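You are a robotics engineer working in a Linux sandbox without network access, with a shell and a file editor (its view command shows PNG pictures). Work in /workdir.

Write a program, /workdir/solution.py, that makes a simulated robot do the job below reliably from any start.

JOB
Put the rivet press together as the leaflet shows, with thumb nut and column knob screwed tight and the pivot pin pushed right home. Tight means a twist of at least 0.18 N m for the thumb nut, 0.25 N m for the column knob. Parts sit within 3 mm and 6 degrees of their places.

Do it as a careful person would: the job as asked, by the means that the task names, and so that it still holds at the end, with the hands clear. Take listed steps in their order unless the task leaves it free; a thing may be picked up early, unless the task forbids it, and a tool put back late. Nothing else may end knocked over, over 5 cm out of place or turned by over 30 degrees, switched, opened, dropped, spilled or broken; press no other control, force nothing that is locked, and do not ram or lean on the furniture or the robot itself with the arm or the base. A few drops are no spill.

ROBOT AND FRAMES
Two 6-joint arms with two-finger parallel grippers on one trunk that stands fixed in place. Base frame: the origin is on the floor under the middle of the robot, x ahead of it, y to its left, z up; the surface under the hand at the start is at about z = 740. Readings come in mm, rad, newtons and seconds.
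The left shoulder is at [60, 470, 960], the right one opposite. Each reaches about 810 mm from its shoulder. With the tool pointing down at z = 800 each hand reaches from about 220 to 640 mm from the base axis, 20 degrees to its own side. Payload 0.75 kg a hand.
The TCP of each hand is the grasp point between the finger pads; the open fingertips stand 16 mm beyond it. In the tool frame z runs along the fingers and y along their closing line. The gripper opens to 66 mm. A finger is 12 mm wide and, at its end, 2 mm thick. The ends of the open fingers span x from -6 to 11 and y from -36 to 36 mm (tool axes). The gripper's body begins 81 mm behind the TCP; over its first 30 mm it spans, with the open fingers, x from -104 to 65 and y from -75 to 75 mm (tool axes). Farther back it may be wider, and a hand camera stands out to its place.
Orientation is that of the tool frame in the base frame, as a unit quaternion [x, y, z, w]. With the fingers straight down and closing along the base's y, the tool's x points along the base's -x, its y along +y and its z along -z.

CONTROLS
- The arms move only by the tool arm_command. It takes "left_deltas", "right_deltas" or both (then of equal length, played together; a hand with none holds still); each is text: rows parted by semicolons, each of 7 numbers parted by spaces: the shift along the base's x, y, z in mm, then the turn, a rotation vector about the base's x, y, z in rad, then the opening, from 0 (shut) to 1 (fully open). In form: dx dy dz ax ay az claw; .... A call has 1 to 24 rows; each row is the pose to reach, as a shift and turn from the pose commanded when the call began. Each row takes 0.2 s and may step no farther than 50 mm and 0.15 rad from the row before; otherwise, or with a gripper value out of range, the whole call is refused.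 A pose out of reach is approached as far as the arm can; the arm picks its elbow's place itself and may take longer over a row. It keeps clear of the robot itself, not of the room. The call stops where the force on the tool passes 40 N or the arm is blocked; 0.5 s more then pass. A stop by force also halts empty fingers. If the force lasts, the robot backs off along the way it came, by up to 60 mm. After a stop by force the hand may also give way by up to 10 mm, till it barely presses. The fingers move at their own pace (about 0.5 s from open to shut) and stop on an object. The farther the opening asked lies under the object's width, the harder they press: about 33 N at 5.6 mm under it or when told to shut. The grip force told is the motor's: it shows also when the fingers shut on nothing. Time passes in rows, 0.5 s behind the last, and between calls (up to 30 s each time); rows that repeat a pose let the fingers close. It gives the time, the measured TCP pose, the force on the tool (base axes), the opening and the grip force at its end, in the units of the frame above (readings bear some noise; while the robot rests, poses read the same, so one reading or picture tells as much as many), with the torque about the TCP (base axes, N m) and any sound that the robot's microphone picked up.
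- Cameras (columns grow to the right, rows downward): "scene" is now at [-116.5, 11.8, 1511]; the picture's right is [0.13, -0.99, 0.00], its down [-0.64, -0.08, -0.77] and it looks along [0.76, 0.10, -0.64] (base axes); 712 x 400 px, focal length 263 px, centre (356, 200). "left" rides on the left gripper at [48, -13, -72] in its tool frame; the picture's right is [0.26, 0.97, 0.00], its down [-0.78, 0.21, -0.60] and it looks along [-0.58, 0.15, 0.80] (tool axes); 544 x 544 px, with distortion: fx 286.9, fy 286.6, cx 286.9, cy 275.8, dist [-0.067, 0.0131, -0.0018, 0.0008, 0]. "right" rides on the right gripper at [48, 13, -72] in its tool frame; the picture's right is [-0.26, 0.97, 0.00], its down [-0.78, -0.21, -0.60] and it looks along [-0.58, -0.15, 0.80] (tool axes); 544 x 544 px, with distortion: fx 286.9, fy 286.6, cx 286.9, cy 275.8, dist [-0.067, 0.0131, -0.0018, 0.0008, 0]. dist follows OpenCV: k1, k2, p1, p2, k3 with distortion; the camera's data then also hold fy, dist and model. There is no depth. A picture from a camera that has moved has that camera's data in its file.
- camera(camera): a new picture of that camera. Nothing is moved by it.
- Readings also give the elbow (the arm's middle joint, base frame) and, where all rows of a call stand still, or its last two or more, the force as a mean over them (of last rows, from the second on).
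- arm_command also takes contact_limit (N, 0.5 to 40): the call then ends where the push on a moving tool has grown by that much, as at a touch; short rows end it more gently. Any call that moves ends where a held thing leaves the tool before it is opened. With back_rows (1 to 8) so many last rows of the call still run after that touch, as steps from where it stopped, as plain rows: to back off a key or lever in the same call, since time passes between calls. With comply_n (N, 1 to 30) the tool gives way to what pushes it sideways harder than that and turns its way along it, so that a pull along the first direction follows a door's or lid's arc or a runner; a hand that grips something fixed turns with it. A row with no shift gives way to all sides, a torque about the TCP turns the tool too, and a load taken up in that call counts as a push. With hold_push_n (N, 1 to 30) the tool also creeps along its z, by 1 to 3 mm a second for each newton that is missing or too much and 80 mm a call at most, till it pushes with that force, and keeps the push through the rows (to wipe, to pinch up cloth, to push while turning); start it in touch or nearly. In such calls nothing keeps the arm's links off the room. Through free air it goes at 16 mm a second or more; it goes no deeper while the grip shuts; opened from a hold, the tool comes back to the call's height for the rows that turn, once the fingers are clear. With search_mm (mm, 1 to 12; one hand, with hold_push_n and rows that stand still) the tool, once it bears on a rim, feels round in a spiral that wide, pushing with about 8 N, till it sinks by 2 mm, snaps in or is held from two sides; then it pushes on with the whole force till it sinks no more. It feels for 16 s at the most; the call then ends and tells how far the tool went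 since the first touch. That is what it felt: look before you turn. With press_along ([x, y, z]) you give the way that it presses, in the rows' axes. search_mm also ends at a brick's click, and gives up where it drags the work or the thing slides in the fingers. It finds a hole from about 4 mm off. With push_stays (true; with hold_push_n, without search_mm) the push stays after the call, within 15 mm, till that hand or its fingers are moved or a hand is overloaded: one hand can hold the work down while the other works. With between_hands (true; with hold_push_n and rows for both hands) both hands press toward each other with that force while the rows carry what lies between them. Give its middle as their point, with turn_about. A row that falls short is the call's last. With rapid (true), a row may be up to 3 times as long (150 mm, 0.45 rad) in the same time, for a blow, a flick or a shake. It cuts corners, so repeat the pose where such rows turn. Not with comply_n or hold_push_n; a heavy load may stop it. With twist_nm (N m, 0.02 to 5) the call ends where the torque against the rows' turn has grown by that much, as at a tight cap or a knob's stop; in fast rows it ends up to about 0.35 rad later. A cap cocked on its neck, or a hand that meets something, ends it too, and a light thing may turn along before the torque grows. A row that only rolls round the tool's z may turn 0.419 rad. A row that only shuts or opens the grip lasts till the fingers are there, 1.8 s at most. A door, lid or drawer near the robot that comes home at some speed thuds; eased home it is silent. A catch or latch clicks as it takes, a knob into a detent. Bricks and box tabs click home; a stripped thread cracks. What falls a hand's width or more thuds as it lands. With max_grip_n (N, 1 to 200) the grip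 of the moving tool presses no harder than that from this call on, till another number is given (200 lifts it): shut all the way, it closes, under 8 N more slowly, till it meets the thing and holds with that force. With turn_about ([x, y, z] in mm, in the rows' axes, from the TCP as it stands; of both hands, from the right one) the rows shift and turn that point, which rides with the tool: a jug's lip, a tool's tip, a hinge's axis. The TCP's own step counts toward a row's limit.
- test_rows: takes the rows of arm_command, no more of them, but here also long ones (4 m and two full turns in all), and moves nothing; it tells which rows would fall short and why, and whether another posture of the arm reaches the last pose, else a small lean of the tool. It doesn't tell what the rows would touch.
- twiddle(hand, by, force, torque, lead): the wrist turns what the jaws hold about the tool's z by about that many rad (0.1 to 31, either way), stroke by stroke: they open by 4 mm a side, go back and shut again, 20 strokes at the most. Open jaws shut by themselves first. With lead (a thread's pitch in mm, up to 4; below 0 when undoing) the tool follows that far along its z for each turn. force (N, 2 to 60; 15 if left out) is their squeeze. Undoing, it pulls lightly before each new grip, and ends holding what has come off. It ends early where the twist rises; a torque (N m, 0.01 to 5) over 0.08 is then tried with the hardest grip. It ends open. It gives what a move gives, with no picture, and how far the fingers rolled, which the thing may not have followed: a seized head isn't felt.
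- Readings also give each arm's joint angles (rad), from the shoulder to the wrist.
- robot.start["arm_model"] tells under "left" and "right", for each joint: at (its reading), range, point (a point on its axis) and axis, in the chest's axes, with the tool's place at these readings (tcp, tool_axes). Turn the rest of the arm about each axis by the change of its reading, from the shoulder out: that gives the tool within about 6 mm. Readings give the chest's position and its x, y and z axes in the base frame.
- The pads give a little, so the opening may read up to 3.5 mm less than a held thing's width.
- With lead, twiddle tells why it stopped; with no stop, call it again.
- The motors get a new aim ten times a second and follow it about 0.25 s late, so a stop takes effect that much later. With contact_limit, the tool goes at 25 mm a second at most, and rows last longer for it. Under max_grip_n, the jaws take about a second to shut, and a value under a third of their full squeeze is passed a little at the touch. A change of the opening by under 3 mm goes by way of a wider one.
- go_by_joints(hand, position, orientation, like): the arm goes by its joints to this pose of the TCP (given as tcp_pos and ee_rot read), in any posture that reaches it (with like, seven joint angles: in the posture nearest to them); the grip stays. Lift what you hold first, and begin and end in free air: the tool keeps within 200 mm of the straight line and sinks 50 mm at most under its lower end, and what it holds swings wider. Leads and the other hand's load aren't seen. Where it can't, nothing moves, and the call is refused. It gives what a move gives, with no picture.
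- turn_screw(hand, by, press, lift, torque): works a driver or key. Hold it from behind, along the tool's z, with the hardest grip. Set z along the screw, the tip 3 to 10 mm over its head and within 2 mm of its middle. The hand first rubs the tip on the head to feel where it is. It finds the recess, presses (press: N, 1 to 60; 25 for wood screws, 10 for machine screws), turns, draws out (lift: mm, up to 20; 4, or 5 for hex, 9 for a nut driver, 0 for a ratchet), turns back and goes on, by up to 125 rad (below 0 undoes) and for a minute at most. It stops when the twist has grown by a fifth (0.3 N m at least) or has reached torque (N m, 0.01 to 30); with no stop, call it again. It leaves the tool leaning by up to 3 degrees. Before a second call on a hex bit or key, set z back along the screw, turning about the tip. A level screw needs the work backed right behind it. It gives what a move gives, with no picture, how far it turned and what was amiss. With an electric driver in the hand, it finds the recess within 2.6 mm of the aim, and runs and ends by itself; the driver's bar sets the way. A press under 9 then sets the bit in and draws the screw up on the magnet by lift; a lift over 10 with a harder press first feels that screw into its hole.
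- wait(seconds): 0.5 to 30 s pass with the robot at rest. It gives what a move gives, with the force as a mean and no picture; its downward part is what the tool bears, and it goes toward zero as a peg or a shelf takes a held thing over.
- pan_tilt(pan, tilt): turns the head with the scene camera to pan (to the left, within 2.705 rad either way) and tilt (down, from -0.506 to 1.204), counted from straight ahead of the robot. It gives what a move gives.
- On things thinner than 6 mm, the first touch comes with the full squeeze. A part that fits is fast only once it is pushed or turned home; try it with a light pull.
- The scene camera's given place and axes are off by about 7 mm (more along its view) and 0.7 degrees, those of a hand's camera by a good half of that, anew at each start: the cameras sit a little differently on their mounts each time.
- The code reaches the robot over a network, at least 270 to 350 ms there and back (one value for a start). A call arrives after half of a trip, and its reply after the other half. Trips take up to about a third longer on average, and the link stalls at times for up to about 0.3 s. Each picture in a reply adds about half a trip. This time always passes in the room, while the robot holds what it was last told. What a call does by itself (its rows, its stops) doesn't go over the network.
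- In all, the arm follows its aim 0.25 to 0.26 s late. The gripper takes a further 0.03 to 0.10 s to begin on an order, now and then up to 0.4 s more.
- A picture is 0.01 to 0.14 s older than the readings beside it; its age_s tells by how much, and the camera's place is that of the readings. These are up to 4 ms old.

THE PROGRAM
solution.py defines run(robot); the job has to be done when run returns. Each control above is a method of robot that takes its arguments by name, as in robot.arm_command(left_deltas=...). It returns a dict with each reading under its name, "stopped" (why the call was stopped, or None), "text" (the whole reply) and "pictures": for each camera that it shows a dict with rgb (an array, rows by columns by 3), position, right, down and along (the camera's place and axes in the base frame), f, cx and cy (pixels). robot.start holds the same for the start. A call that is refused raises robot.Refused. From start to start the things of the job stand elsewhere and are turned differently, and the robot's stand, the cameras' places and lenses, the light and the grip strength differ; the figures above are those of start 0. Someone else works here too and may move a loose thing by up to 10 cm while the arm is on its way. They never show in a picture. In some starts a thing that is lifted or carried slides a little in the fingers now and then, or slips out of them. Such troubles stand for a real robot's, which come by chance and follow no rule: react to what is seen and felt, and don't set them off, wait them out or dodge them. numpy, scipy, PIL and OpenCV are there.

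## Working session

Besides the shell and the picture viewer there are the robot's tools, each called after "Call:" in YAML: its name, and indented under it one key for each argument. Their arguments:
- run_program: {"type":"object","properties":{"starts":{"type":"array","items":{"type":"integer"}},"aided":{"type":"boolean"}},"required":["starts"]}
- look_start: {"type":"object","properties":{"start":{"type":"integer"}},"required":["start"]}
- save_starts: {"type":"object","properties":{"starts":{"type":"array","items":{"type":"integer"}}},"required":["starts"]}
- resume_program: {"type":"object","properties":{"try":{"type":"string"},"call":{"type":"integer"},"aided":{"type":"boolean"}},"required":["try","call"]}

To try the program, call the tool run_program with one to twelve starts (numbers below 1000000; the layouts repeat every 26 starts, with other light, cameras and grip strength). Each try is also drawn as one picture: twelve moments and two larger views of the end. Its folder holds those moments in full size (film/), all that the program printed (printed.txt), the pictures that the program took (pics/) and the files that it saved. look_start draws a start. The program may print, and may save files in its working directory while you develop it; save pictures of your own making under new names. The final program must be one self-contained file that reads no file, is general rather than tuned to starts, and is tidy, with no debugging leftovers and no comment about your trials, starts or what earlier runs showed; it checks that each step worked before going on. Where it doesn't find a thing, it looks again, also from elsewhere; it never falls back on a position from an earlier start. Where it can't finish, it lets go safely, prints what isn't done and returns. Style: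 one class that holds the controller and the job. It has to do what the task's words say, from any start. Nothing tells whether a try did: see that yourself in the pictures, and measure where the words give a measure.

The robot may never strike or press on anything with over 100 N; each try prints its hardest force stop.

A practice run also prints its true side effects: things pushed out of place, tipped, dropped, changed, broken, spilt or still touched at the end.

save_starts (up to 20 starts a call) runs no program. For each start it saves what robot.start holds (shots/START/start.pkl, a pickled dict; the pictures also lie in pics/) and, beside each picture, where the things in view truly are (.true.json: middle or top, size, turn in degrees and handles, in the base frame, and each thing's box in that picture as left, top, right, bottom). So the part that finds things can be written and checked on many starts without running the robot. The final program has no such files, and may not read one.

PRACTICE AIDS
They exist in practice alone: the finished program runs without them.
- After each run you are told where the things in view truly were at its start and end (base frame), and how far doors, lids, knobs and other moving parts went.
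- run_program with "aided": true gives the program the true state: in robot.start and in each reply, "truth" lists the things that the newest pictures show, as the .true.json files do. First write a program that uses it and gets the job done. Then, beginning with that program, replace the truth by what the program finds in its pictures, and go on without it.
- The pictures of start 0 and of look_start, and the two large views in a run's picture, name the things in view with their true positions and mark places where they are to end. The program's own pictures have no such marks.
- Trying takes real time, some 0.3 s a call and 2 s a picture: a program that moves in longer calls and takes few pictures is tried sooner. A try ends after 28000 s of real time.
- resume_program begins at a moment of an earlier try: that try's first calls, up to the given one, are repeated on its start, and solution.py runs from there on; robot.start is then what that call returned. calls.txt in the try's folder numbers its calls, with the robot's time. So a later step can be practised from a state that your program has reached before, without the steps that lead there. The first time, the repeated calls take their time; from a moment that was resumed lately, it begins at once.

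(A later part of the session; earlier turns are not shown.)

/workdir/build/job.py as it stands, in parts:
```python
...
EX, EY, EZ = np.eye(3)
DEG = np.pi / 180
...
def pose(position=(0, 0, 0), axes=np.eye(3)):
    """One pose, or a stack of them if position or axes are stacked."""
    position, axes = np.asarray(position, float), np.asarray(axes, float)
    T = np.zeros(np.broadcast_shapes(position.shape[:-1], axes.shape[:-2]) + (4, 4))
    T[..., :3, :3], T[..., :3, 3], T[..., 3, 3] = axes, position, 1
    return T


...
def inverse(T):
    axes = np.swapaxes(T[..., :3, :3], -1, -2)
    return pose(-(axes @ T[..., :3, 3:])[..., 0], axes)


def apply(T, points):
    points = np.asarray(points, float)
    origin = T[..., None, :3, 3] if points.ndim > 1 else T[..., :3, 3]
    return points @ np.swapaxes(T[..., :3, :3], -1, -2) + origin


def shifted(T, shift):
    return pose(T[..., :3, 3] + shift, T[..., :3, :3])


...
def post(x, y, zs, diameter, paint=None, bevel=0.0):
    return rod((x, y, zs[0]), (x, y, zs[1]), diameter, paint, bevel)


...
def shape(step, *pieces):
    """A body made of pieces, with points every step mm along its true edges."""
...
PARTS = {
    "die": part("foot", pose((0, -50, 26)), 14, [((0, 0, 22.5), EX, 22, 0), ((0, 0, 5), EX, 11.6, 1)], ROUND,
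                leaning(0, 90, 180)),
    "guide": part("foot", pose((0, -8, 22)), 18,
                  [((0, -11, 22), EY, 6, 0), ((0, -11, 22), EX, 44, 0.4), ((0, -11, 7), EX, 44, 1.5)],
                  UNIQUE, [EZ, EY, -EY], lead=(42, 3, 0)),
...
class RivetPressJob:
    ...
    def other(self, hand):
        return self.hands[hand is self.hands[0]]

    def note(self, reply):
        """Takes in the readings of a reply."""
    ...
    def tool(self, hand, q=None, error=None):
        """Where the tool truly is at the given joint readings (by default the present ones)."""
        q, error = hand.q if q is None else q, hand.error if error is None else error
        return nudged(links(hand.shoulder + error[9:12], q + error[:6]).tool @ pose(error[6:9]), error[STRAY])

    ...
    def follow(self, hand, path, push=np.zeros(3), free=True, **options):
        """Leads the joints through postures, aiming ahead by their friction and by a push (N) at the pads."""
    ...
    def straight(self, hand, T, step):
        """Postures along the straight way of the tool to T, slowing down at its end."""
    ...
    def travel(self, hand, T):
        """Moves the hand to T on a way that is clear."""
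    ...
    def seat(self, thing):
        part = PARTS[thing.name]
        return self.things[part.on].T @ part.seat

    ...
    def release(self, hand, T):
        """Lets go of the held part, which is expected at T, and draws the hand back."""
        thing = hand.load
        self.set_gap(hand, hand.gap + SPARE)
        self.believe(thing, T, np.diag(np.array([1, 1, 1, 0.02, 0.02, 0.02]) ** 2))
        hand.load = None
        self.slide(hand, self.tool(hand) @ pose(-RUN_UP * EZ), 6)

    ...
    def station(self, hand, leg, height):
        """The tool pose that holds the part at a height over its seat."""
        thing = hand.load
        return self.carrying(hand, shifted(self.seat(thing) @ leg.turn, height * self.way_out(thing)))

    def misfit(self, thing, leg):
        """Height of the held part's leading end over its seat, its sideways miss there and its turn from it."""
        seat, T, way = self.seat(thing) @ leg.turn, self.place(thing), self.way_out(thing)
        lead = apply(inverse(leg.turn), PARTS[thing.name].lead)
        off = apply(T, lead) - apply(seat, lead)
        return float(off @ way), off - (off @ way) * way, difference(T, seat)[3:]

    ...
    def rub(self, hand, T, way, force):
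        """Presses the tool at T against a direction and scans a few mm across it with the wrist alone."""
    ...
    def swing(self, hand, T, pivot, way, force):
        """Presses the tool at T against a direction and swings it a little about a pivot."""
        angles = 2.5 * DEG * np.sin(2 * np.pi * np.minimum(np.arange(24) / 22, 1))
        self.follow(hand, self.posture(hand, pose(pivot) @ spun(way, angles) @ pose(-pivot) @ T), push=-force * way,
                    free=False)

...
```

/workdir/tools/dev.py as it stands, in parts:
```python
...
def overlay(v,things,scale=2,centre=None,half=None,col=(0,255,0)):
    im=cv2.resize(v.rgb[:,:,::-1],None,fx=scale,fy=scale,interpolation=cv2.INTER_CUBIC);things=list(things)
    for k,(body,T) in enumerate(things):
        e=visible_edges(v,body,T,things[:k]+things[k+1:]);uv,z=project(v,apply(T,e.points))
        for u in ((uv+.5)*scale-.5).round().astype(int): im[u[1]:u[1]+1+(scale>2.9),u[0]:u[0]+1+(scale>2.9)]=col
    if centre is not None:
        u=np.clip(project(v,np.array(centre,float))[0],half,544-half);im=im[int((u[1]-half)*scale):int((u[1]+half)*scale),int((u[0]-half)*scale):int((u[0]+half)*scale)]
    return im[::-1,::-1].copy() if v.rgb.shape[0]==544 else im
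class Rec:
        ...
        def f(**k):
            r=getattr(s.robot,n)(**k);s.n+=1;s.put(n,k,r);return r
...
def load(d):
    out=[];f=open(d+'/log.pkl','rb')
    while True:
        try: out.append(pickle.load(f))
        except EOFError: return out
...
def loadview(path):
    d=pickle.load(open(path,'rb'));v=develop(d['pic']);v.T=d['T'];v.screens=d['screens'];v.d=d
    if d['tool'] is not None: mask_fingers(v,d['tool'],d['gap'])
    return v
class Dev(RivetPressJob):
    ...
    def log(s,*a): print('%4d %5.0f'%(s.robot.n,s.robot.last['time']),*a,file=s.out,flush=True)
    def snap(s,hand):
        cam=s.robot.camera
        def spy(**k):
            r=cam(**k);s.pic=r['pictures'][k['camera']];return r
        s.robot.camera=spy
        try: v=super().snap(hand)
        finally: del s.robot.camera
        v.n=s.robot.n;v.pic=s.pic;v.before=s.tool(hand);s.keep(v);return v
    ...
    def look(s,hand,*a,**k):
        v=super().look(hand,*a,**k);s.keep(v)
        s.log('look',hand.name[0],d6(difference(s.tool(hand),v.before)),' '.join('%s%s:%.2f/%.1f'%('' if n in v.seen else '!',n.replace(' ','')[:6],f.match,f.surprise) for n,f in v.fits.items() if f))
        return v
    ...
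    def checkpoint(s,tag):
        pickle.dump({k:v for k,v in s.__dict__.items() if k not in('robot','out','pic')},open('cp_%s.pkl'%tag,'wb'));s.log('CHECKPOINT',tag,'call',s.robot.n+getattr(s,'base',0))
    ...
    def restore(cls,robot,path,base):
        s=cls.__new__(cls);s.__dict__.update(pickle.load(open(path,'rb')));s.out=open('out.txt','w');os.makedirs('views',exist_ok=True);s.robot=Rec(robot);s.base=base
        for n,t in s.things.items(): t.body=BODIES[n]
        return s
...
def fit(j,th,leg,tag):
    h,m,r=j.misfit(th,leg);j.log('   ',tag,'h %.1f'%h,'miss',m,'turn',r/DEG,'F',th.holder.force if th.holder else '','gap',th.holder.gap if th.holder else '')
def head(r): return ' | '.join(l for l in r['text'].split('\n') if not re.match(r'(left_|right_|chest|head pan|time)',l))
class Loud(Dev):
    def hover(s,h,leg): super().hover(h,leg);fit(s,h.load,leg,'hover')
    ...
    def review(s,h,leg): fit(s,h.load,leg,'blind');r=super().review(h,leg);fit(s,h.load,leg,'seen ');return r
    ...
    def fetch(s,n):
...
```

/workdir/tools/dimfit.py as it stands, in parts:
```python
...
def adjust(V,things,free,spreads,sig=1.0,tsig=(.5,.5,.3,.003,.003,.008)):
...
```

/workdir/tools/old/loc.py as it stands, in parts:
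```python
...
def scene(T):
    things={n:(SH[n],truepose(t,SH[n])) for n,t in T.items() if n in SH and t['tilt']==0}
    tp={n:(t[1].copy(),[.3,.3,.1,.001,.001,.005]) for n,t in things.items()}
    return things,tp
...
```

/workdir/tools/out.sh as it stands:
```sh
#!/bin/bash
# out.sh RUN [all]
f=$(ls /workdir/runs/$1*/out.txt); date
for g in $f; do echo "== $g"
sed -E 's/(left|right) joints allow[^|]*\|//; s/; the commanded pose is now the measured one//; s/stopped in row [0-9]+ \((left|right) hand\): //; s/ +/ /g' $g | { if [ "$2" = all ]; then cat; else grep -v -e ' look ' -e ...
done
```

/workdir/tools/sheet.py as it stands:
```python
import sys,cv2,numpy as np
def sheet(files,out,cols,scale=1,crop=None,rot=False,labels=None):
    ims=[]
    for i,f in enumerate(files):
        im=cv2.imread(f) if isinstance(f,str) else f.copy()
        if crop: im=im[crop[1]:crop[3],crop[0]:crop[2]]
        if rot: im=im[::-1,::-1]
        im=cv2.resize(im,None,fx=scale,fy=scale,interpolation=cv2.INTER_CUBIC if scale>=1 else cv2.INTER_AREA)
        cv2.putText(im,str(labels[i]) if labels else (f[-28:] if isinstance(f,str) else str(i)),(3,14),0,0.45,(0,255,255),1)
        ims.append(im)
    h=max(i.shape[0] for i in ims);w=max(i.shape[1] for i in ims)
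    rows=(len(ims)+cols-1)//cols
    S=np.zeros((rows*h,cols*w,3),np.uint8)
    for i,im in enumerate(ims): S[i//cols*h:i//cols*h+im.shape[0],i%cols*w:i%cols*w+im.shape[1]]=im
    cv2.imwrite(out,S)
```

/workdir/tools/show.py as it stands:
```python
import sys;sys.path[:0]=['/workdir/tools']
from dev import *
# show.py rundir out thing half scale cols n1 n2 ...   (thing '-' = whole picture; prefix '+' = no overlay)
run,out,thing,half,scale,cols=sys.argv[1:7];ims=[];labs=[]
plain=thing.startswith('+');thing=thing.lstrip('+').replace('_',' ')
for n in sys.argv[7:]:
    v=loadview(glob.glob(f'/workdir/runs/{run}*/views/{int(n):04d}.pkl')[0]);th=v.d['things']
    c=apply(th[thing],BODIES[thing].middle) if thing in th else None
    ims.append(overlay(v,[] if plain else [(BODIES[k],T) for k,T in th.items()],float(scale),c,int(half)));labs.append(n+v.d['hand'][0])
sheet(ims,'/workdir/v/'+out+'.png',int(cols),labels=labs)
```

Call:
resume_program:
  try: "018_start10"
  call: 79
  aided: true

```text
start 10: the program ran to its end; ended at 339 s after 75 calls; force stops 0; side effects: press guide is still touched; picture: runs/022_start10/film.png
truly, at the start (base frame, mm): press foot middle [392.0, 72.0, 805.0], turned -117.0 degrees; brass die middle [408.0, 409.0, 754.0], turned 76.0 degrees; edge guide middle [383.0, 278.0, 756.0], turned -150.0 degrees; column spacer middle [467.0, 459.0, 781.0], turned -45.0 degrees; press head middle [607.0, 81.0, 784.0], turned -12.0 degrees; return spring middle [543.0, -99.0, 762.0], turned 127.0 degrees; press ram middle [496.0, -362.0, 785.0], turned -4.0 degrees; press lever middle [543.0, -245.0, 785.0], turned -90.0 degrees; pivot pin middle [478.0, -159.0, 765.0], turned 156.0 degrees; thumb nut middle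 [512.0, 250.0, 767.0], turned 138.0 degrees; column knob middle [569.0, 365.0, 764.0], turned 52.0 degrees; die board middle [554.0, 352.0, 750.0], turned -91.0 degrees; ram board middle [543.0, -170.0, 759.0], turned -90.0 degrees; leaflet middle [802.0, 151.0, 873.0], turned -89.0 degrees
truly, at the end (base frame, mm): press foot middle [392.0, 72.0, 805.0], turned -117.0 degrees; brass die middle [347.0, 95.0, 780.0], turned 34.0 degrees; edge guide middle [384.0, 76.0, 808.0], turned -117.0 degrees; column spacer middle [467.0, 459.0, 781.0], turned -45.0 degrees; press head middle [607.0, 81.0, 784.0], turned -12.0 degrees; return spring middle [543.0, -99.0, 762.0], turned 127.0 degrees; press ram middle [496.0, -362.0, 785.0], turned -4.0 degrees; press lever middle [543.0, -245.0, 785.0], turned -90.0 degrees; pivot pin middle [478.0, -159.0, 765.0], turned 156.0 degrees; thumb nut middle [512.0, 250.0, 767.0], turned 138.0 degrees; column knob middle [569.0, 365.0, 764.0], turned 52.0 degrees; ram board middle [543.0, -170.0, 759.0], turned -90.0 degrees; die board middle [554.0, 352.0, 750.0], turned -91.0 degrees; leaflet middle [802.0, 151.0, 873.0], turned -89.0 degrees
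```

```bash
cd /workdir; tools/out.sh 022
```

```text
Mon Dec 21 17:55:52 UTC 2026
== /workdir/runs/022_start10/out.txt
 7 204 hover h 19.4 miss [ 0. 0.1 -0. ] turn [0.1 0.1 0.4] F [-1.5 -0.2 0.4] gap 42.7
 8 210 blind h 12.4 miss [-2.5 2. -0. ] turn [ 0.2 0.5 -0.1] F [ 1.8 -4.5 -1.4] gap 42.7
 10 210 seen h 13.6 miss [ 0.1 0.6 -0. ] turn [-2.6 -5.3 0.5] F [ 1.8 -4.5 -1.4] gap 42.7
 11 214 lowered h 14.5 miss [-0. 0.7 -0. ] turn [ 0.2 -0.2 -0.6] F [-3.8 3.9 -0.1] gap 42.7
 12 220 blind h 9.9 miss [-0.6 0.6 -0. ] turn [ 0. -0. -0.4] F [ 3.2 -4.9 -1.3] gap 42.7
 14 220 seen h 9.6 miss [-0.2 0.6 -0. ] turn [ 0.1 -0.3 -0.2] F [ 3.2 -4.9 -1.3] gap 42.7
 15 224 blind h 1.3 miss [-0. 0.3 -0. ] turn [-0.1 -0. 0.1] F [-0.6 -0.7 6.7] gap 42.7
 17 224 seen h 0.8 miss [0.2 0.1 0. ] turn [-0.1 -0.2 0.1] F [-0.6 -0.7 6.7] gap 42.7
 18 228 blind h 27.8 miss [-0.2 1.4 -0. ] turn [ 0.3 0.1 -0.2] F [ 0.5 -0.7 -2.6] gap 42.7
 20 228 seen h 28.9 miss [-0.5 1.9 -0. ] turn [ 0.3 0. -0.2] F [ 0.5 -0.7 -2.6] gap 42.7
 26 246 hover h 21.3 miss [ 0.7 -0.1 0. ] turn [-0.2 0. -0.5] F [ 1.1 -1.3 1.4] gap 42.7
 27 252 blind h 10.6 miss [-3. 1.8 -0. ] turn [0.7 0.3 0.3] F [ 2.1 -3.4 -1.3] gap 42.7
 29 252 seen h 12.7 miss [-0.2 0.3 -0. ] turn [-2.4 -4.8 0.7] F [ 2.1 -3.4 -1.3] gap 42.7
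 30 256 lowered h 13.3 miss [ 0.1 0.6 -0. ] turn [ 0.2 -0.4 -0.1] F [-3.4 5. 0.1] gap 42.7
 31 262 blind h 7.9 miss [-0.8 0.9 -0. ] turn [ 0.4 0. -0.1] F [ 1.7 -3.4 -2.7] gap 42.7
 33 262 seen h 7.7 miss [-0.2 0.6 -0. ] turn [-0.1 -1.5 -0.2] F [ 1.7 -3.4 -2.7] gap 42.7
 34 266 blind h 0.3 miss [-0.4 0.6 -0. ] turn [ 0.4 -0.2 -0.1] F [-5. 4.4 3.9] gap 42.7
 36 266 seen h 0.2 miss [-0.3 0.4 -0. ] turn [ 0.2 -0.2 -0.2] F [-5. 4.4 3.9] gap 42.7
 37 271 blind h 26.5 miss [-1.2 2.1 -0. ] turn [ 0.7 0.1 -0.1] F [-0.8 -0.2 -3.7] gap 42.7
 39 271 seen h 27.1 miss [-1. 2. -0.] turn [ 0.6 0.1 -0.1] F [-0.8 -0.2 -3.7] gap 42.7
 44 280 hover h 20.6 miss [ 0.1 0.6 -0. ] turn [ 0.3 -0. 0. ] F [ 0. -0.9 0.7] gap 42.7
 45 286 blind h 12.6 miss [-3.5 2.3 -0. ] turn [0.3 0.5 0.1] F [ 0.4 -1.6 -0.2] gap 42.9
 47 286 seen h 13.9 miss [-0.2 0.5 -0. ] turn [-2.8 -5.2 0.6] F [ 0.4 -1.6 -0.2] gap 42.9
 48 290 lowered h 14.3 miss [-0.3 0.7 -0. ] turn [-0.1 -0.4 0.3] F [-2.4 3.4 -0.3] gap 42.9
 49 296 blind h 7.5 miss [-0.6 0.7 -0. ] turn [-0.2 -0. -0.2] F [ 3.9 -5.6 -2.8] gap 42.9
 51 296 seen h 7.9 miss [-0.5 0.5 -0. ] turn [-0.1 -0.3 -0.1] F [ 3.9 -5.6 -2.8] gap 42.9
 52 300 blind h 1.5 miss [ 0.1 -0.2 0. ] turn [-0.1 -0.1 0.2] F [-3.4 3.2 6.1] gap 42.9
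 54 300 seen h 1.1 miss [-0. -0.3 0. ] turn [-0.3 -0. 0.1] F [-3.4 3.2 6.1] gap 42.9
 55 305 blind h 25.9 miss [-0.8 3.3 -0. ] turn [0.8 0.1 0.1] F [-0.5 -1. -2.2] gap 42.9
 57 305 seen h 26.5 miss [-0.9 3.8 -0. ] turn [0.8 0. 0.1] F [-0.5 -1. -2.2] gap 42.9
 62 314 hover h 20.5 miss [ 0.4 0.2 -0. ] turn [-0.3 -0. 0. ] F [-0.5 -0.4 0.5] gap 42.9
 63 320 blind h 14.0 miss [-0.2 -1. 0. ] turn [ 0.3 -0.3 -0.3] F [-0.9 0.6 0.3] gap 42.9
 65 320 seen h 13.7 miss [-0.2 -1.1 0. ] turn [ 0.2 -0.4 -0.3] F [-0.9 0.6 0.3] gap 42.9
 66 323 lowered h 12.8 miss [-0.7 0.4 -0. ] turn [ 0.3 0. -0.2] F [ 0.1 -1.1 0.2] gap 42.9
 67 328 blind h 10.1 miss [-0.7 0.6 -0. ] turn [ 0.2 0.2 -0. ] F [ 6.5 -6.8 -0.9] gap 43.2
 69 328 seen h 10.1 miss [-0.4 0.4 -0. ] turn [ 0. -0.6 -0.1] F [ 6.5 -6.8 -0.9] gap 43.2
 70 332 blind h 0.7 miss [ 0.1 0. -0. ] turn [-0.1 -0.3 -0. ] F [-3.3 2.6 4.3] gap 43.2
 72 332 seen h 0.6 miss [ 0. -0. 0.] turn [-0.1 -0.3 -0.1] F [-3.3 2.6 4.3] gap 43.2
 73 337 blind h 27.5 miss [-0.4 0.4 -0. ] turn [0.3 0.1 0.1] F [ 0. -0.7 -2.5] gap 43.2
 75 337 seen h 28.0 miss [-0.5 0.5 -0. ] turn [0.2 0. 0.2] F [ 0. -0.7 -2.5] gap 43.2
```

```bash
cd /workdir; cat > solution.py <<'E'
import sys;sys.path[:0]=['/workdir/tools']
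from dev import *
def run(robot):
    j=Loud.restore(robot,'/workdir/runs/018_start10/cp_gui0.pkl',79)
    try:
        th=j.things['guide'];leg=j.leg;h=leg.hand;d=18
        j.travel(h,j.station(h,leg,d+25))
        j.hover(h,leg)
        j.rub(h,j.station(h,leg,d),EZ,3.5);j.review(h,leg)
        j.follow(h,j.straight(h,j.station(h,leg,13.5),2),free=False);fit(j,th,leg,'lowered')
        j.swing(h,j.station(h,leg,13),apply(j.seat(th),PARTS['guide'].lead),EZ,3.5);j.review(h,leg)
        j.follow(h,j.straight(h,j.station(h,leg,0),2),push=-3*EZ,free=False);j.review(h,leg)
        j.release(h,j.seat(th)@leg.turn);j.look(h);j.look(j.other(h));fit(j,th,leg,'released')
        th=j.things['thumb nut'];leg=j.fetch('thumb nut');h=leg.hand;d=10
        j.travel(h,j.station(h,leg,d+25))
        j.hover(h,leg);j.checkpoint('nut')
        j.rub(h,j.station(h,leg,d),EZ,3.5);j.review(h,leg)
        j.follow(h,j.straight(h,j.station(h,leg,j.misfit(th,leg)[0]-.5),2),free=False);j.review(h,leg);j.checkpoint('nut2')
        j.log('q',h.q/DEG)
        for k in range(2):
            r=j.note(j.robot.twiddle(hand=h.name,by=6.3,lead=1.0,force=15,torque=0.25));j.log(head(r));j.log(j.tool(h)[:3,3],h.q/DEG,h.gap);j.snap(j.other(h))
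    except Exception: j.log(traceback.format_exc())
E
```

```text
(no output)
```

Call:
resume_program:
  try: "018_start10"
  call: 79
  aided: true

```text
start 10: the program ran to its end; ended at 385 s after 47 calls; force stops 0; side effects: none; picture: runs/023_start10/film.png
truly, at the start (base frame, mm): press foot middle [392.0, 72.0, 805.0], turned -117.0 degrees; brass die middle [408.0, 409.0, 754.0], turned 76.0 degrees; edge guide middle [383.0, 278.0, 756.0], turned -150.0 degrees; column spacer middle [467.0, 459.0, 781.0], turned -45.0 degrees; press head middle [607.0, 81.0, 784.0], turned -12.0 degrees; return spring middle [543.0, -99.0, 762.0], turned 127.0 degrees; press ram middle [496.0, -362.0, 785.0], turned -4.0 degrees; press lever middle [543.0, -245.0, 785.0], turned -90.0 degrees; pivot pin middle [478.0, -159.0, 765.0], turned 156.0 degrees; thumb nut middle [512.0, 250.0, 767.0], turned 138.0 degrees; column knob middle [569.0, 365.0, 764.0], turned 52.0 degrees; die board middle [554.0, 352.0, 750.0], turned -91.0 degrees; ram board middle [543.0, -170.0, 759.0], turned -90.0 degrees; leaflet middle [802.0, 151.0, 873.0], turned -89.0 degrees
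truly, at the end (base frame, mm): press foot middle [392.0, 72.0, 805.0], turned -117.0 degrees; brass die middle [347.0, 95.0, 780.0], turned 34.0 degrees; edge guide middle [385.0, 76.0, 780.0], turned -117.0 degrees; column spacer middle [467.0, 459.0, 781.0], turned -45.0 degrees; press head middle [607.0, 81.0, 784.0], turned -12.0 degrees; return spring middle [543.0, -99.0, 762.0], turned 127.0 degrees; press ram middle [496.0, -362.0, 785.0], turned -4.0 degrees; press lever middle [543.0, -245.0, 785.0], turned -90.0 degrees; pivot pin middle [478.0, -159.0, 765.0], turned 156.0 degrees; thumb nut middle [369.0, 37.0, 794.0], turned 143.0 degrees; column knob middle [569.0, 365.0, 764.0], turned 52.0 degrees; ram board middle [543.0, -170.0, 759.0], turned -90.0 degrees; die board middle [554.0, 352.0, 750.0], turned -91.0 degrees; leaflet middle [802.0, 151.0, 873.0], turned -89.0 degrees
```

```bash
cd /workdir; tools/out.sh 023; grep -a -i twiddle -A0 runs/023*/calls.txt
```

```text
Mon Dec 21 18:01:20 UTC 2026
== /workdir/runs/023_start10/out.txt
 7 202 hover h 19.3 miss [-0.2 0.6 -0. ] turn [-0. 0.1 -0.3] F [ 0.2 -2.3 0.7] gap 43.2
 8 208 blind h 15.3 miss [-0.3 0. -0. ] turn [ 0.5 -0.1 0. ] F [-0.3 1.2 0. ] gap 43.2
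 10 208 seen h 15.2 miss [-0.5 0.1 -0. ] turn [0.8 0.5 0.1] F [-0.3 1.2 0. ] gap 43.2
 11 211 lowered h 12.5 miss [-0.8 0.4 -0. ] turn [0.1 0.5 0.5] F [ 3.8 -4.6 -1.8] gap 43.2
 12 217 blind h 11.5 miss [-1. 1.1 -0. ] turn [0.5 0.2 0.2] F [ 0.6 -2.9 -1.7] gap 43.2
 14 217 seen h 12.4 miss [-0.1 0.9 -0. ] turn [ 0.7 -0.4 0.2] F [ 0.6 -2.9 -1.7] gap 43.2
 15 221 blind h 2.4 miss [-0.4 0.6 -0. ] turn [ 0.2 -0. 0.2] F [-1.5 1.1 9. ] gap 43.2
 17 221 seen h 2.5 miss [-0.5 0.5 -0. ] turn [ 0.1 0.2 -0. ] F [-1.5 1.1 9. ] gap 43.2
 21 227 released h 0.3 miss [ 0.1 0.1 -0. ] turn [ 0.3 -0.1 -0.1] F gap 
 22 233 PICK thumb nut l w26 ->(369,36) up0 tilt0
 30 246 gap 25.7 inhand [-0.6 -0.5 1.5 | 0.3 -1.1 -0.1] F [-0.8 0.5 -3.4]
 37 266 hover h 13.9 miss [ 1.4 -2.1 0. ] turn [-0.3 -0.3 0.3] F [-3.3 6.1 -0.5] gap 25.7
 37 266 CHECKPOINT nut call 116
 38 272 blind h 6.7 miss [-0.2 -0.3 0. ] turn [ 0.1 -0.2 -0.4] F [ 3.1 -4.6 4.6] gap 25.6
 40 272 seen h 6.8 miss [-0.1 -0.5 0. ] turn [-0.1 0.1 -0.4] F [ 3.1 -4.6 4.6] gap 25.6
 41 274 blind h 6.7 miss [ 0.1 -0.6 0. ] turn [-0.1 -0. -0.2] F [ 3.5 -6. -0.8] gap 25.6
 43 274 seen h 6.8 miss [-0.2 -0.6 0. ] turn [-0.1 0. -0.1] F [ 3.5 -6. -0.8] gap 25.6
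 43 274 CHECKPOINT nut2 call 122
 43 274 q [-55.3 45.5 65. 2.4 70.4 3.6]
 44 339 stopped: the force on the tool changed by as much as was asked | fingers rolled: 5.777 | strokes: 4
 44 339 [371.7 32. 814.1] [-55.6 45.2 66.3 3.2 67.9 42.7] 65.4
 46 384 fingers rolled: 6.301 | strokes: 6
 46 384 [367.1 33.6 808.5] [-55.5 45.4 67.3 2.9 67.1 102.6] 41.3
123 339.1 s twiddle
--
125 384.1 s twiddle
```

```bash
cd /workdir; python3 - <<'E'
import sys;sys.path[:0]=['/workdir/tools']
from dev import *
L=load('runs/023_start10')
for n,k,r in L[-6:]:
    if n=='twiddle': print(r['text']);print({a:b for a,b in r.items() if a not in('text','truth','pictures')}.keys())
    t=[x for x in r.get('truth',[]) if x['name'] in('thumb nut','edge guide')];print(n,t)
d=json.load(open(glob.glob('shots/10/pics/*scene.true.json')[0]));print(d.keys());print([ (k,v) for k,v in d.items() if k!='things'])
E
python3 tools/show.py 023 out thumb_nut 70 3 3 43 45 47
```

```text
camera [{'name': 'edge guide', 'centre': [385.0, 76.0, 780.0], 'size': [106.0, 28.0, 32.0], 'yaw': -117.0, 'tilt': 0, 'foot_top_z': [764.0, 796.0]}, {'name': 'thumb nut', 'centre': [369.0, 37.0, 796.0], 'size': [27.0, 27.0, 36.0], 'yaw': 108.0, 'tilt': 0, 'foot_top_z': [778.0, 814.0]}]
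camera [{'name': 'edge guide', 'centre': [385.0, 76.0, 780.0], 'size': [106.0, 28.0, 32.0], 'yaw': -117.0, 'tilt': 0, 'foot_top_z': [764.0, 796.0]}, {'name': 'thumb nut', 'centre': [369.0, 37.0, 796.0], 'size': [27.0, 27.0, 36.0], 'yaw': 108.0, 'tilt': 0, 'foot_top_z': [778.0, 814.0]}]
time: 339.1
left_tcp_pos: [371.4, 33.6, 818.8]
left_ee_rot: [0.763, 0.646, 0.025, 0.007]
left_ft_force: [-3.4, 0.6, 5.4]
left_torque: [-0.1, -0.63, 0.2]
left_finger_gap: 65.4
left_grasp_force: 0.0
left_joint angles: [0.97, 0.791, 0.0, 1.155, -0.056, 1.187, -0.747]
left_elbow: [202.1, 260.6, 1126.9]
right_tcp_pos: [443.8, -109.2, 865.4]
right_ee_rot: [0.876, -0.331, -0.287, -0.201]
right_ft_force: [-1.8, -0.6, -0.1]
right_torque: [0.02, -0.01, 0.01]
right_finger_gap: 65.9
right_grasp_force: 0.0
right_joint angles: [0.504, 0.754, 0.0, 1.236, 0.738, 1.318, -2.171]
right_elbow: [278.3, -350.8, 1137.8]
chest position: [-0.4, 0.1, 959.9]
chest axes: [[1.0, 0.0, 0.0002], [0.0, 1.0, -0.0001], [-0.0002, 0.0001, 1.0]]
head pan, tilt: [0.173, 0.925]
stopped: the force on the tool changed by as much as was asked; the commanded pose is now the measured one
fingers rolled: 5.777
strokes: 4
dict_keys(['stopped', 'time', 'left_tcp_pos', 'left_ee_rot', 'left_ft_force', 'left_torque', 'left_finger_gap', 'left_grasp_force', 'left_joint angles', 'left_elbow', 'right_tcp_pos', 'right_ee_rot', 'right_ft_force', 'right_torque', 'right_finger_gap', 'right_grasp_force', 'right_joint angles', 'right_elbow', 'chest position', 'chest axes', 'head pan, tilt', 'fingers rolled', 'strokes'])
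twiddle [{'name': 'edge guide', 'centre': [385.0, 76.0, 780.0], 'size': [106.0, 28.0, 32.0], 'yaw': -117.0, 'tilt': 0, 'foot_top_z': [764.0, 796.0]}, {'name': 'thumb nut', 'centre': [369.0, 37.0, 795.0], 'size': [27.0, 27.0, 36.0], 'yaw': 140.0, 'tilt': 0, 'foot_top_z': [777.0, 813.0]}]
camera [{'name': 'edge guide', 'centre': [385.0, 76.0, 780.0], 'size': [106.0, 28.0, 32.0], 'yaw': -117.0, 'tilt': 0, 'foot_top_z': [764.0, 796.0]}, {'name': 'thumb nut', 'centre': [369.0, 37.0, 795.0], 'size': [27.0, 27.0, 36.0], 'yaw': 140.0, 'tilt': 0, 'foot_top_z': [777.0, 813.0]}]
time: 384.1
left_tcp_pos: [369.4, 35.2, 812.8]
left_ee_rot: [0.983, 0.18, 0.022, -0.007]
left_ft_force: [1.1, -1.0, 0.3]
left_mean force: [0.38, -0.99, 0.24]
left_torque: [0.06, 0.02, -0.02]
left_finger_gap: 41.3
left_grasp_force: 0.0
left_joint angles: [0.969, 0.794, 0.0, 1.173, -0.051, 1.171, -1.791]
left_elbow: [206.2, 259.5, 1127.7]
right_tcp_pos: [443.9, -109.0, 865.4]
right_ee_rot: [0.876, -0.331, -0.287, -0.201]
right_ft_force: [0.1, -0.3, -0.7]
right_mean force: [-0.11, -0.17, -0.09]
right_torque: [0.02, 0.03, -0.01]
right_finger_gap: 65.9
right_grasp_force: 0.1
right_joint angles: [0.504, 0.754, 0.0, 1.234, 0.738, 1.319, -2.169]
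right_elbow: [278.3, -350.8, 1137.8]
chest position: [-0.2, -0.0, 959.9]
chest axes: [[1.0, 0.0, 0.0], [0.0, 1.0, 0.0], [0.0, 0.0, 1.0]]
head pan, tilt: [0.173, 0.925]
fingers rolled: 6.301
strokes: 6
dict_keys(['stopped', 'time', 'left_tcp_pos', 'left_ee_rot', 'left_ft_force', 'left_mean force', 'left_torque', 'left_finger_gap', 'left_grasp_force', 'left_joint angles', 'left_elbow', 'right_tcp_pos', 'right_ee_rot', 'right_ft_force', 'right_mean force', 'right_torque', 'right_finger_gap', 'right_grasp_force', 'right_joint angles', 'right_elbow', 'chest position', 'chest axes', 'head pan, tilt', 'fingers rolled', 'strokes'])
twiddle [{'name': 'edge guide', 'centre': [385.0, 76.0, 780.0], 'size': [106.0, 28.0, 32.0], 'yaw': -117.0, 'tilt': 0, 'foot_top_z': [764.0, 796.0]}, {'name': 'thumb nut', 'centre': [369.0, 37.0, 794.0], 'size': [27.0, 27.0, 36.0], 'yaw': 143.0, 'tilt': 0, 'foot_top_z': [776.0, 812.0]}]
camera [{'name': 'edge guide', 'centre': [385.0, 76.0, 780.0], 'size': [106.0, 28.0, 32.0], 'yaw': -117.0, 'tilt': 0, 'foot_top_z': [764.0, 796.0]}, {'name': 'thumb nut', 'centre': [369.0, 37.0, 794.0], 'size': [27.0, 27.0, 36.0], 'yaw': 143.0, 'tilt': 0, 'foot_top_z': [776.0, 812.0]}]
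dict_keys(['time_s', 'things'])
[('time_s', 0.0)]
```

View /workdir/v/out.png

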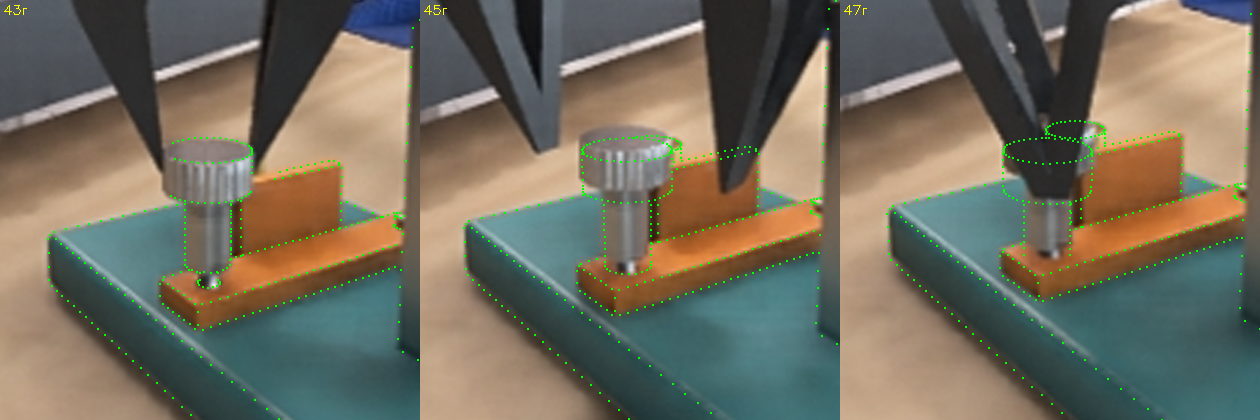

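View /workdir/runs/023_start10/film.png

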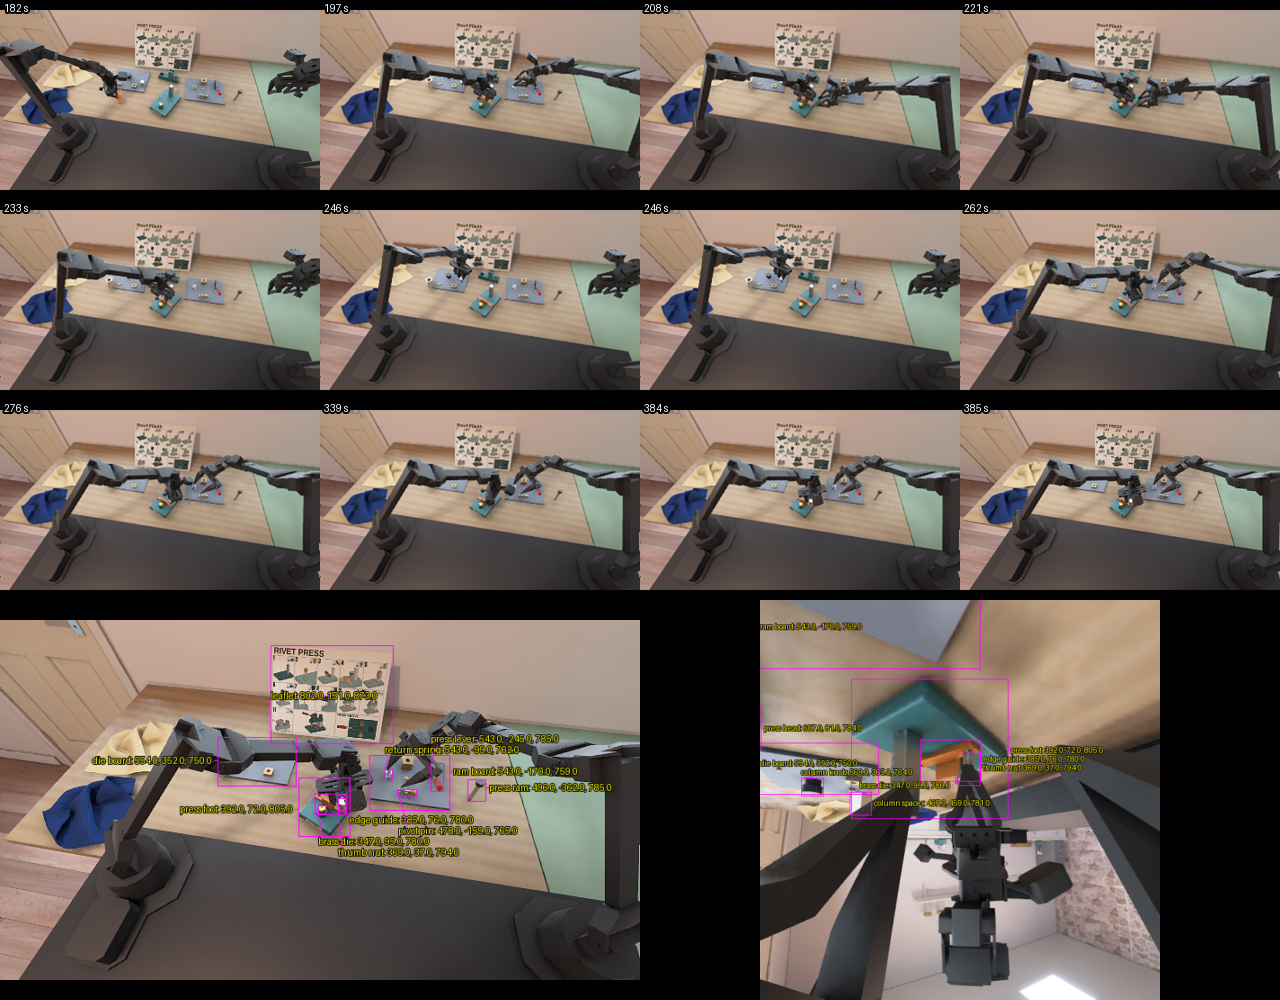

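```bash
cd /workdir; cat tools/dimfit.py; ls runs/015*/views runs/023*/views runs/022*/views runs/017*/views| tr '\n' ' '
```

```text
"""joint fit of camera poses, thing poses and piece bounds over saved views"""
import sys;sys.path[:0]=['/workdir/tools']
from dev import *
import copy
def bounds(p):
    if p.round:
        a,b=p.T[:3,3]-p.T[:3,2]*p.half[2],p.T[:3,3]+p.T[:3,2]*p.half[2];return np.r_[a,b,2*p.half[0]]
    return np.c_[p.T[:3,3]-p.half,p.T[:3,3]+p.half].ravel()
def adjust(V,things,free,spreads,sig=1.0,tsig=(.5,.5,.3,.003,.003,.008)):
    names=list(things);off={};n=6*len(V)
    for k in names: off[k]=n;n+=6
    poff={}
    for k in free: poff[k]=n;n+=6*len(things[k][0].pieces)
    P=np.r_[np.tile([1.5]*3+[.01]*3,len(V)),np.tile(tsig,len(names)),np.full(n-6*len(V)-6*len(names),sig)]**-2.
    acc=np.zeros(n)
    for sp in spreads:
        A=np.diag(P).copy();b=-P*acc
        for i,v in enumerate(V):
            for k in names:
                body,T=things[k];e=visible_edges(v,body,T,[things[m] for m in names if m!=k])
                if len(e.points)<10: continue
                pts=apply(T,e.points);px,dep,nor,slope=trace(v,pts,e.tangents@T[:3,:3].T);o,tr=edge_offsets(v,px,nor,sp)
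                J=np.zeros((len(pts),n));J[:,6*i:6*i+6]=-np.c_[slope,cross(pts-v.T[:3,3],slope)];J[:,off[k]:off[k]+6]=np.c_[slope,cross(pts-T[:3,3],slope)]
                if k in free:
                    sl=slope@T[:3,:3]
                    for j,p in enumerate(body.pieces):
                        m=e.owner==j;u=apply(inverse(p.T),e.points[m])/p.half;s=sl[m]@p.T[:3,:3]*u
                        if p.round: s=np.c_[s[:,0]+s[:,1],0*s[:,0],s[:,2]]
                        J[m,poff[k]+6*j:poff[k]+6*j+6]=np.c_[sl[m],s]
                w=tr*e.weight/sp**2*.5;A+=J.T@(J*w[:,None]);b+=J.T@(w*o)
        d=np.linalg.solve(A,b);acc+=d
        for i,v in enumerate(V): v.T=nudged(v.T,d[6*i:6*i+6])
        for k in names:
            body,T=things[k]
            if k in free:
                for j,p in enumerate(body.pieces):
                    x=d[poff[k]+6*j:][:6];m=body.owner==j;u=apply(inverse(p.T),body.point[m])/p.half
                    p.T[:3,3]+=x[:3];p.half=np.maximum(p.half+(x[[3,3,5]] if p.round else x[3:]),.3);body.point[m]=apply(p.T,u*p.half)
            things[k]=(body,nudged(T,d[off[k]:off[k]+6]))
    for k in free:
        print(k,d6(acc[off[k]:off[k]+6]))
        for p in things[k][0].pieces: print('   ',p.paint,bounds(p))
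runs/015_start10/views: 0006.pkl 0008.pkl 0010.pkl 0012.pkl 0014.pkl 0016.pkl 0018.pkl 0021.pkl 0024.pkl 0026.pkl 0028.pkl 0030.pkl 0032.pkl 0034.pkl 0036.pkl 0039.pkl 0042.pkl 0044.pkl 0048.pkl 0051.pkl 0054.pkl 0056.pkl 0057.pkl 0059.pkl  runs/017_start10/views: 0002.pkl 0004.pkl 0008.pkl 0011.pkl 0014.pkl 0017.pkl 0018.pkl 0022.pkl 0023.pkl 0027.pkl 0029.pkl  runs/022_start10/views: 0003.pkl 0006.pkl 0009.pkl 0010.pkl 0013.pkl 0014.pkl 0016.pkl 0017.pkl 0019.pkl 0020.pkl 0022.pkl 0025.pkl 0028.pkl 0029.pkl 0032.pkl 0033.pkl 0035.pkl 0036.pkl 0038.pkl 0039.pkl 0041.pkl 0043.pkl 0046.pkl 0047.pkl 0050.pkl 0051.pkl 0053.pkl 0054.pkl 0056.pkl 0057.pkl 0059.pkl 0061.pkl 0064.pkl 0065.pkl 0068.pkl 0069.pkl 0071.pkl 0072.pkl 0074.pkl 0075.pkl  runs/023_start10/views: 0003.pkl 0006.pkl 0009.pkl 0010.pkl 0013.pkl 0014.pkl 0016.pkl 0017.pkl 0020.pkl 0021.pkl 0024.pkl 0026.pkl 0030.pkl 0033.pkl 0036.pkl 0039.pkl 0040.pkl 0042.pkl 0043.pkl 0045.pkl 0047.pkl 
```

```bash
cd /workdir; cat > /tmp/r1.py <<'E'
import sys;sys.path[:0]=['/workdir/tools']
from dimfit import *
def mk(): return shape(3, box((-60, 60), (-90, 90), (0, 24), "teal", 2), box((-11, 11), (44, 66), (24, 116), "steel", 1),
                  post(0, 55, (116, 130), 7.8, "steel", 1), post(0, -50, (24, 40), 32, "teal", 0.3),
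                  post(0, -50, (24, 40), 12.4), post(-42, -5, (24, 36), 6, "steel", 1),
                  post(42, -5, (24, 42), 5.8, "steel", 1))
fs=['runs/015_start10/views/%04d.pkl'%n for n in (51,54,56,57)]
V=[loadview(f) for f in sorted(glob.glob('runs/023_start10/views/*.pkl'))]
V=[v for v,f in zip(V,sorted(glob.glob('runs/023_start10/views/*.pkl'))) if int(f[-8:-4]) in (21,33,36,40,43,20)]
th=V[-1].d['things'];print({k:T[:3,3] for k,T in th.items()})
F=shifted(th['foot'],(0,0,-1.5))
things={'foot':(mk(),F),'guide':(BODIES['guide'],F@pose((0,-8,24))),'die':(BODIES['die'],F@pose((0,-50,26)))}
adjust(V,things,['foot'],[2,1.5,1,1,1,.8,.8],tsig=(1,1,2,.003,.003,.008))
for k in things: print(k,(inverse(things['foot'][1])@things[k][1])[:3,3])
ims=[overlay(v,things.values(),3,apply(things['foot'][1],(0,0,40)),130) for v in V]
sheet([ims[i] for i in (1,2,3,5)],'v/out.png',2)
E
python3 /tmp/r1.py
```

```text
{'foot': array([391.9,  71.7, 740.5]), 'die board': array([554.8, 353.1, 739.3]), 'ram board': array([ 543.3, -170.5,  739.6]), 'die': array([346.8,  94.5, 764.3]), 'guide': array([384.8,  75.3, 762.9]), 'thumb nut': array([368.5,  35.7, 777.3]), 'spacer': array([467. , 460.4, 749.2]), 'head': array([608.1,  80.9, 739.5]), 'knob': array([568.6, 365.9, 749.6]), 'spring': array([543.5, -99.5, 749.5]), 'ram': array([ 496.2, -363.1,  740.2]), 'lever': array([ 543.1, -246.2,  748.6]), 'pin': array([ 478.1, -132.6,  765.4])}
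foot [0.2 -0.3 0.3 | 0.0 0.0 0.0]
    teal [-59.8  59.5 -90.4  89.8   2.2  23.3]
    steel [-11.   11.5  44.4  66.4  23.7 116.3]
    steel [ -0.1  55.6 116.   -0.1  55.6 129.6   7.2]
    teal [  0.1 -50.4  24.    0.1 -50.4  39.9  32.1]
    None [  0.  -50.   24.    0.  -50.   40.   12.4]
    steel [-42.   -4.8  24.1 -42.   -4.8  34.7   6.3]
    steel [42.1 -5.2 24.  42.1 -5.2 42.4  5.8]
foot [0. 0. 0.]
guide [-0.  -8.2 23.7]
die [ -0.1 -50.5  25.2]
```

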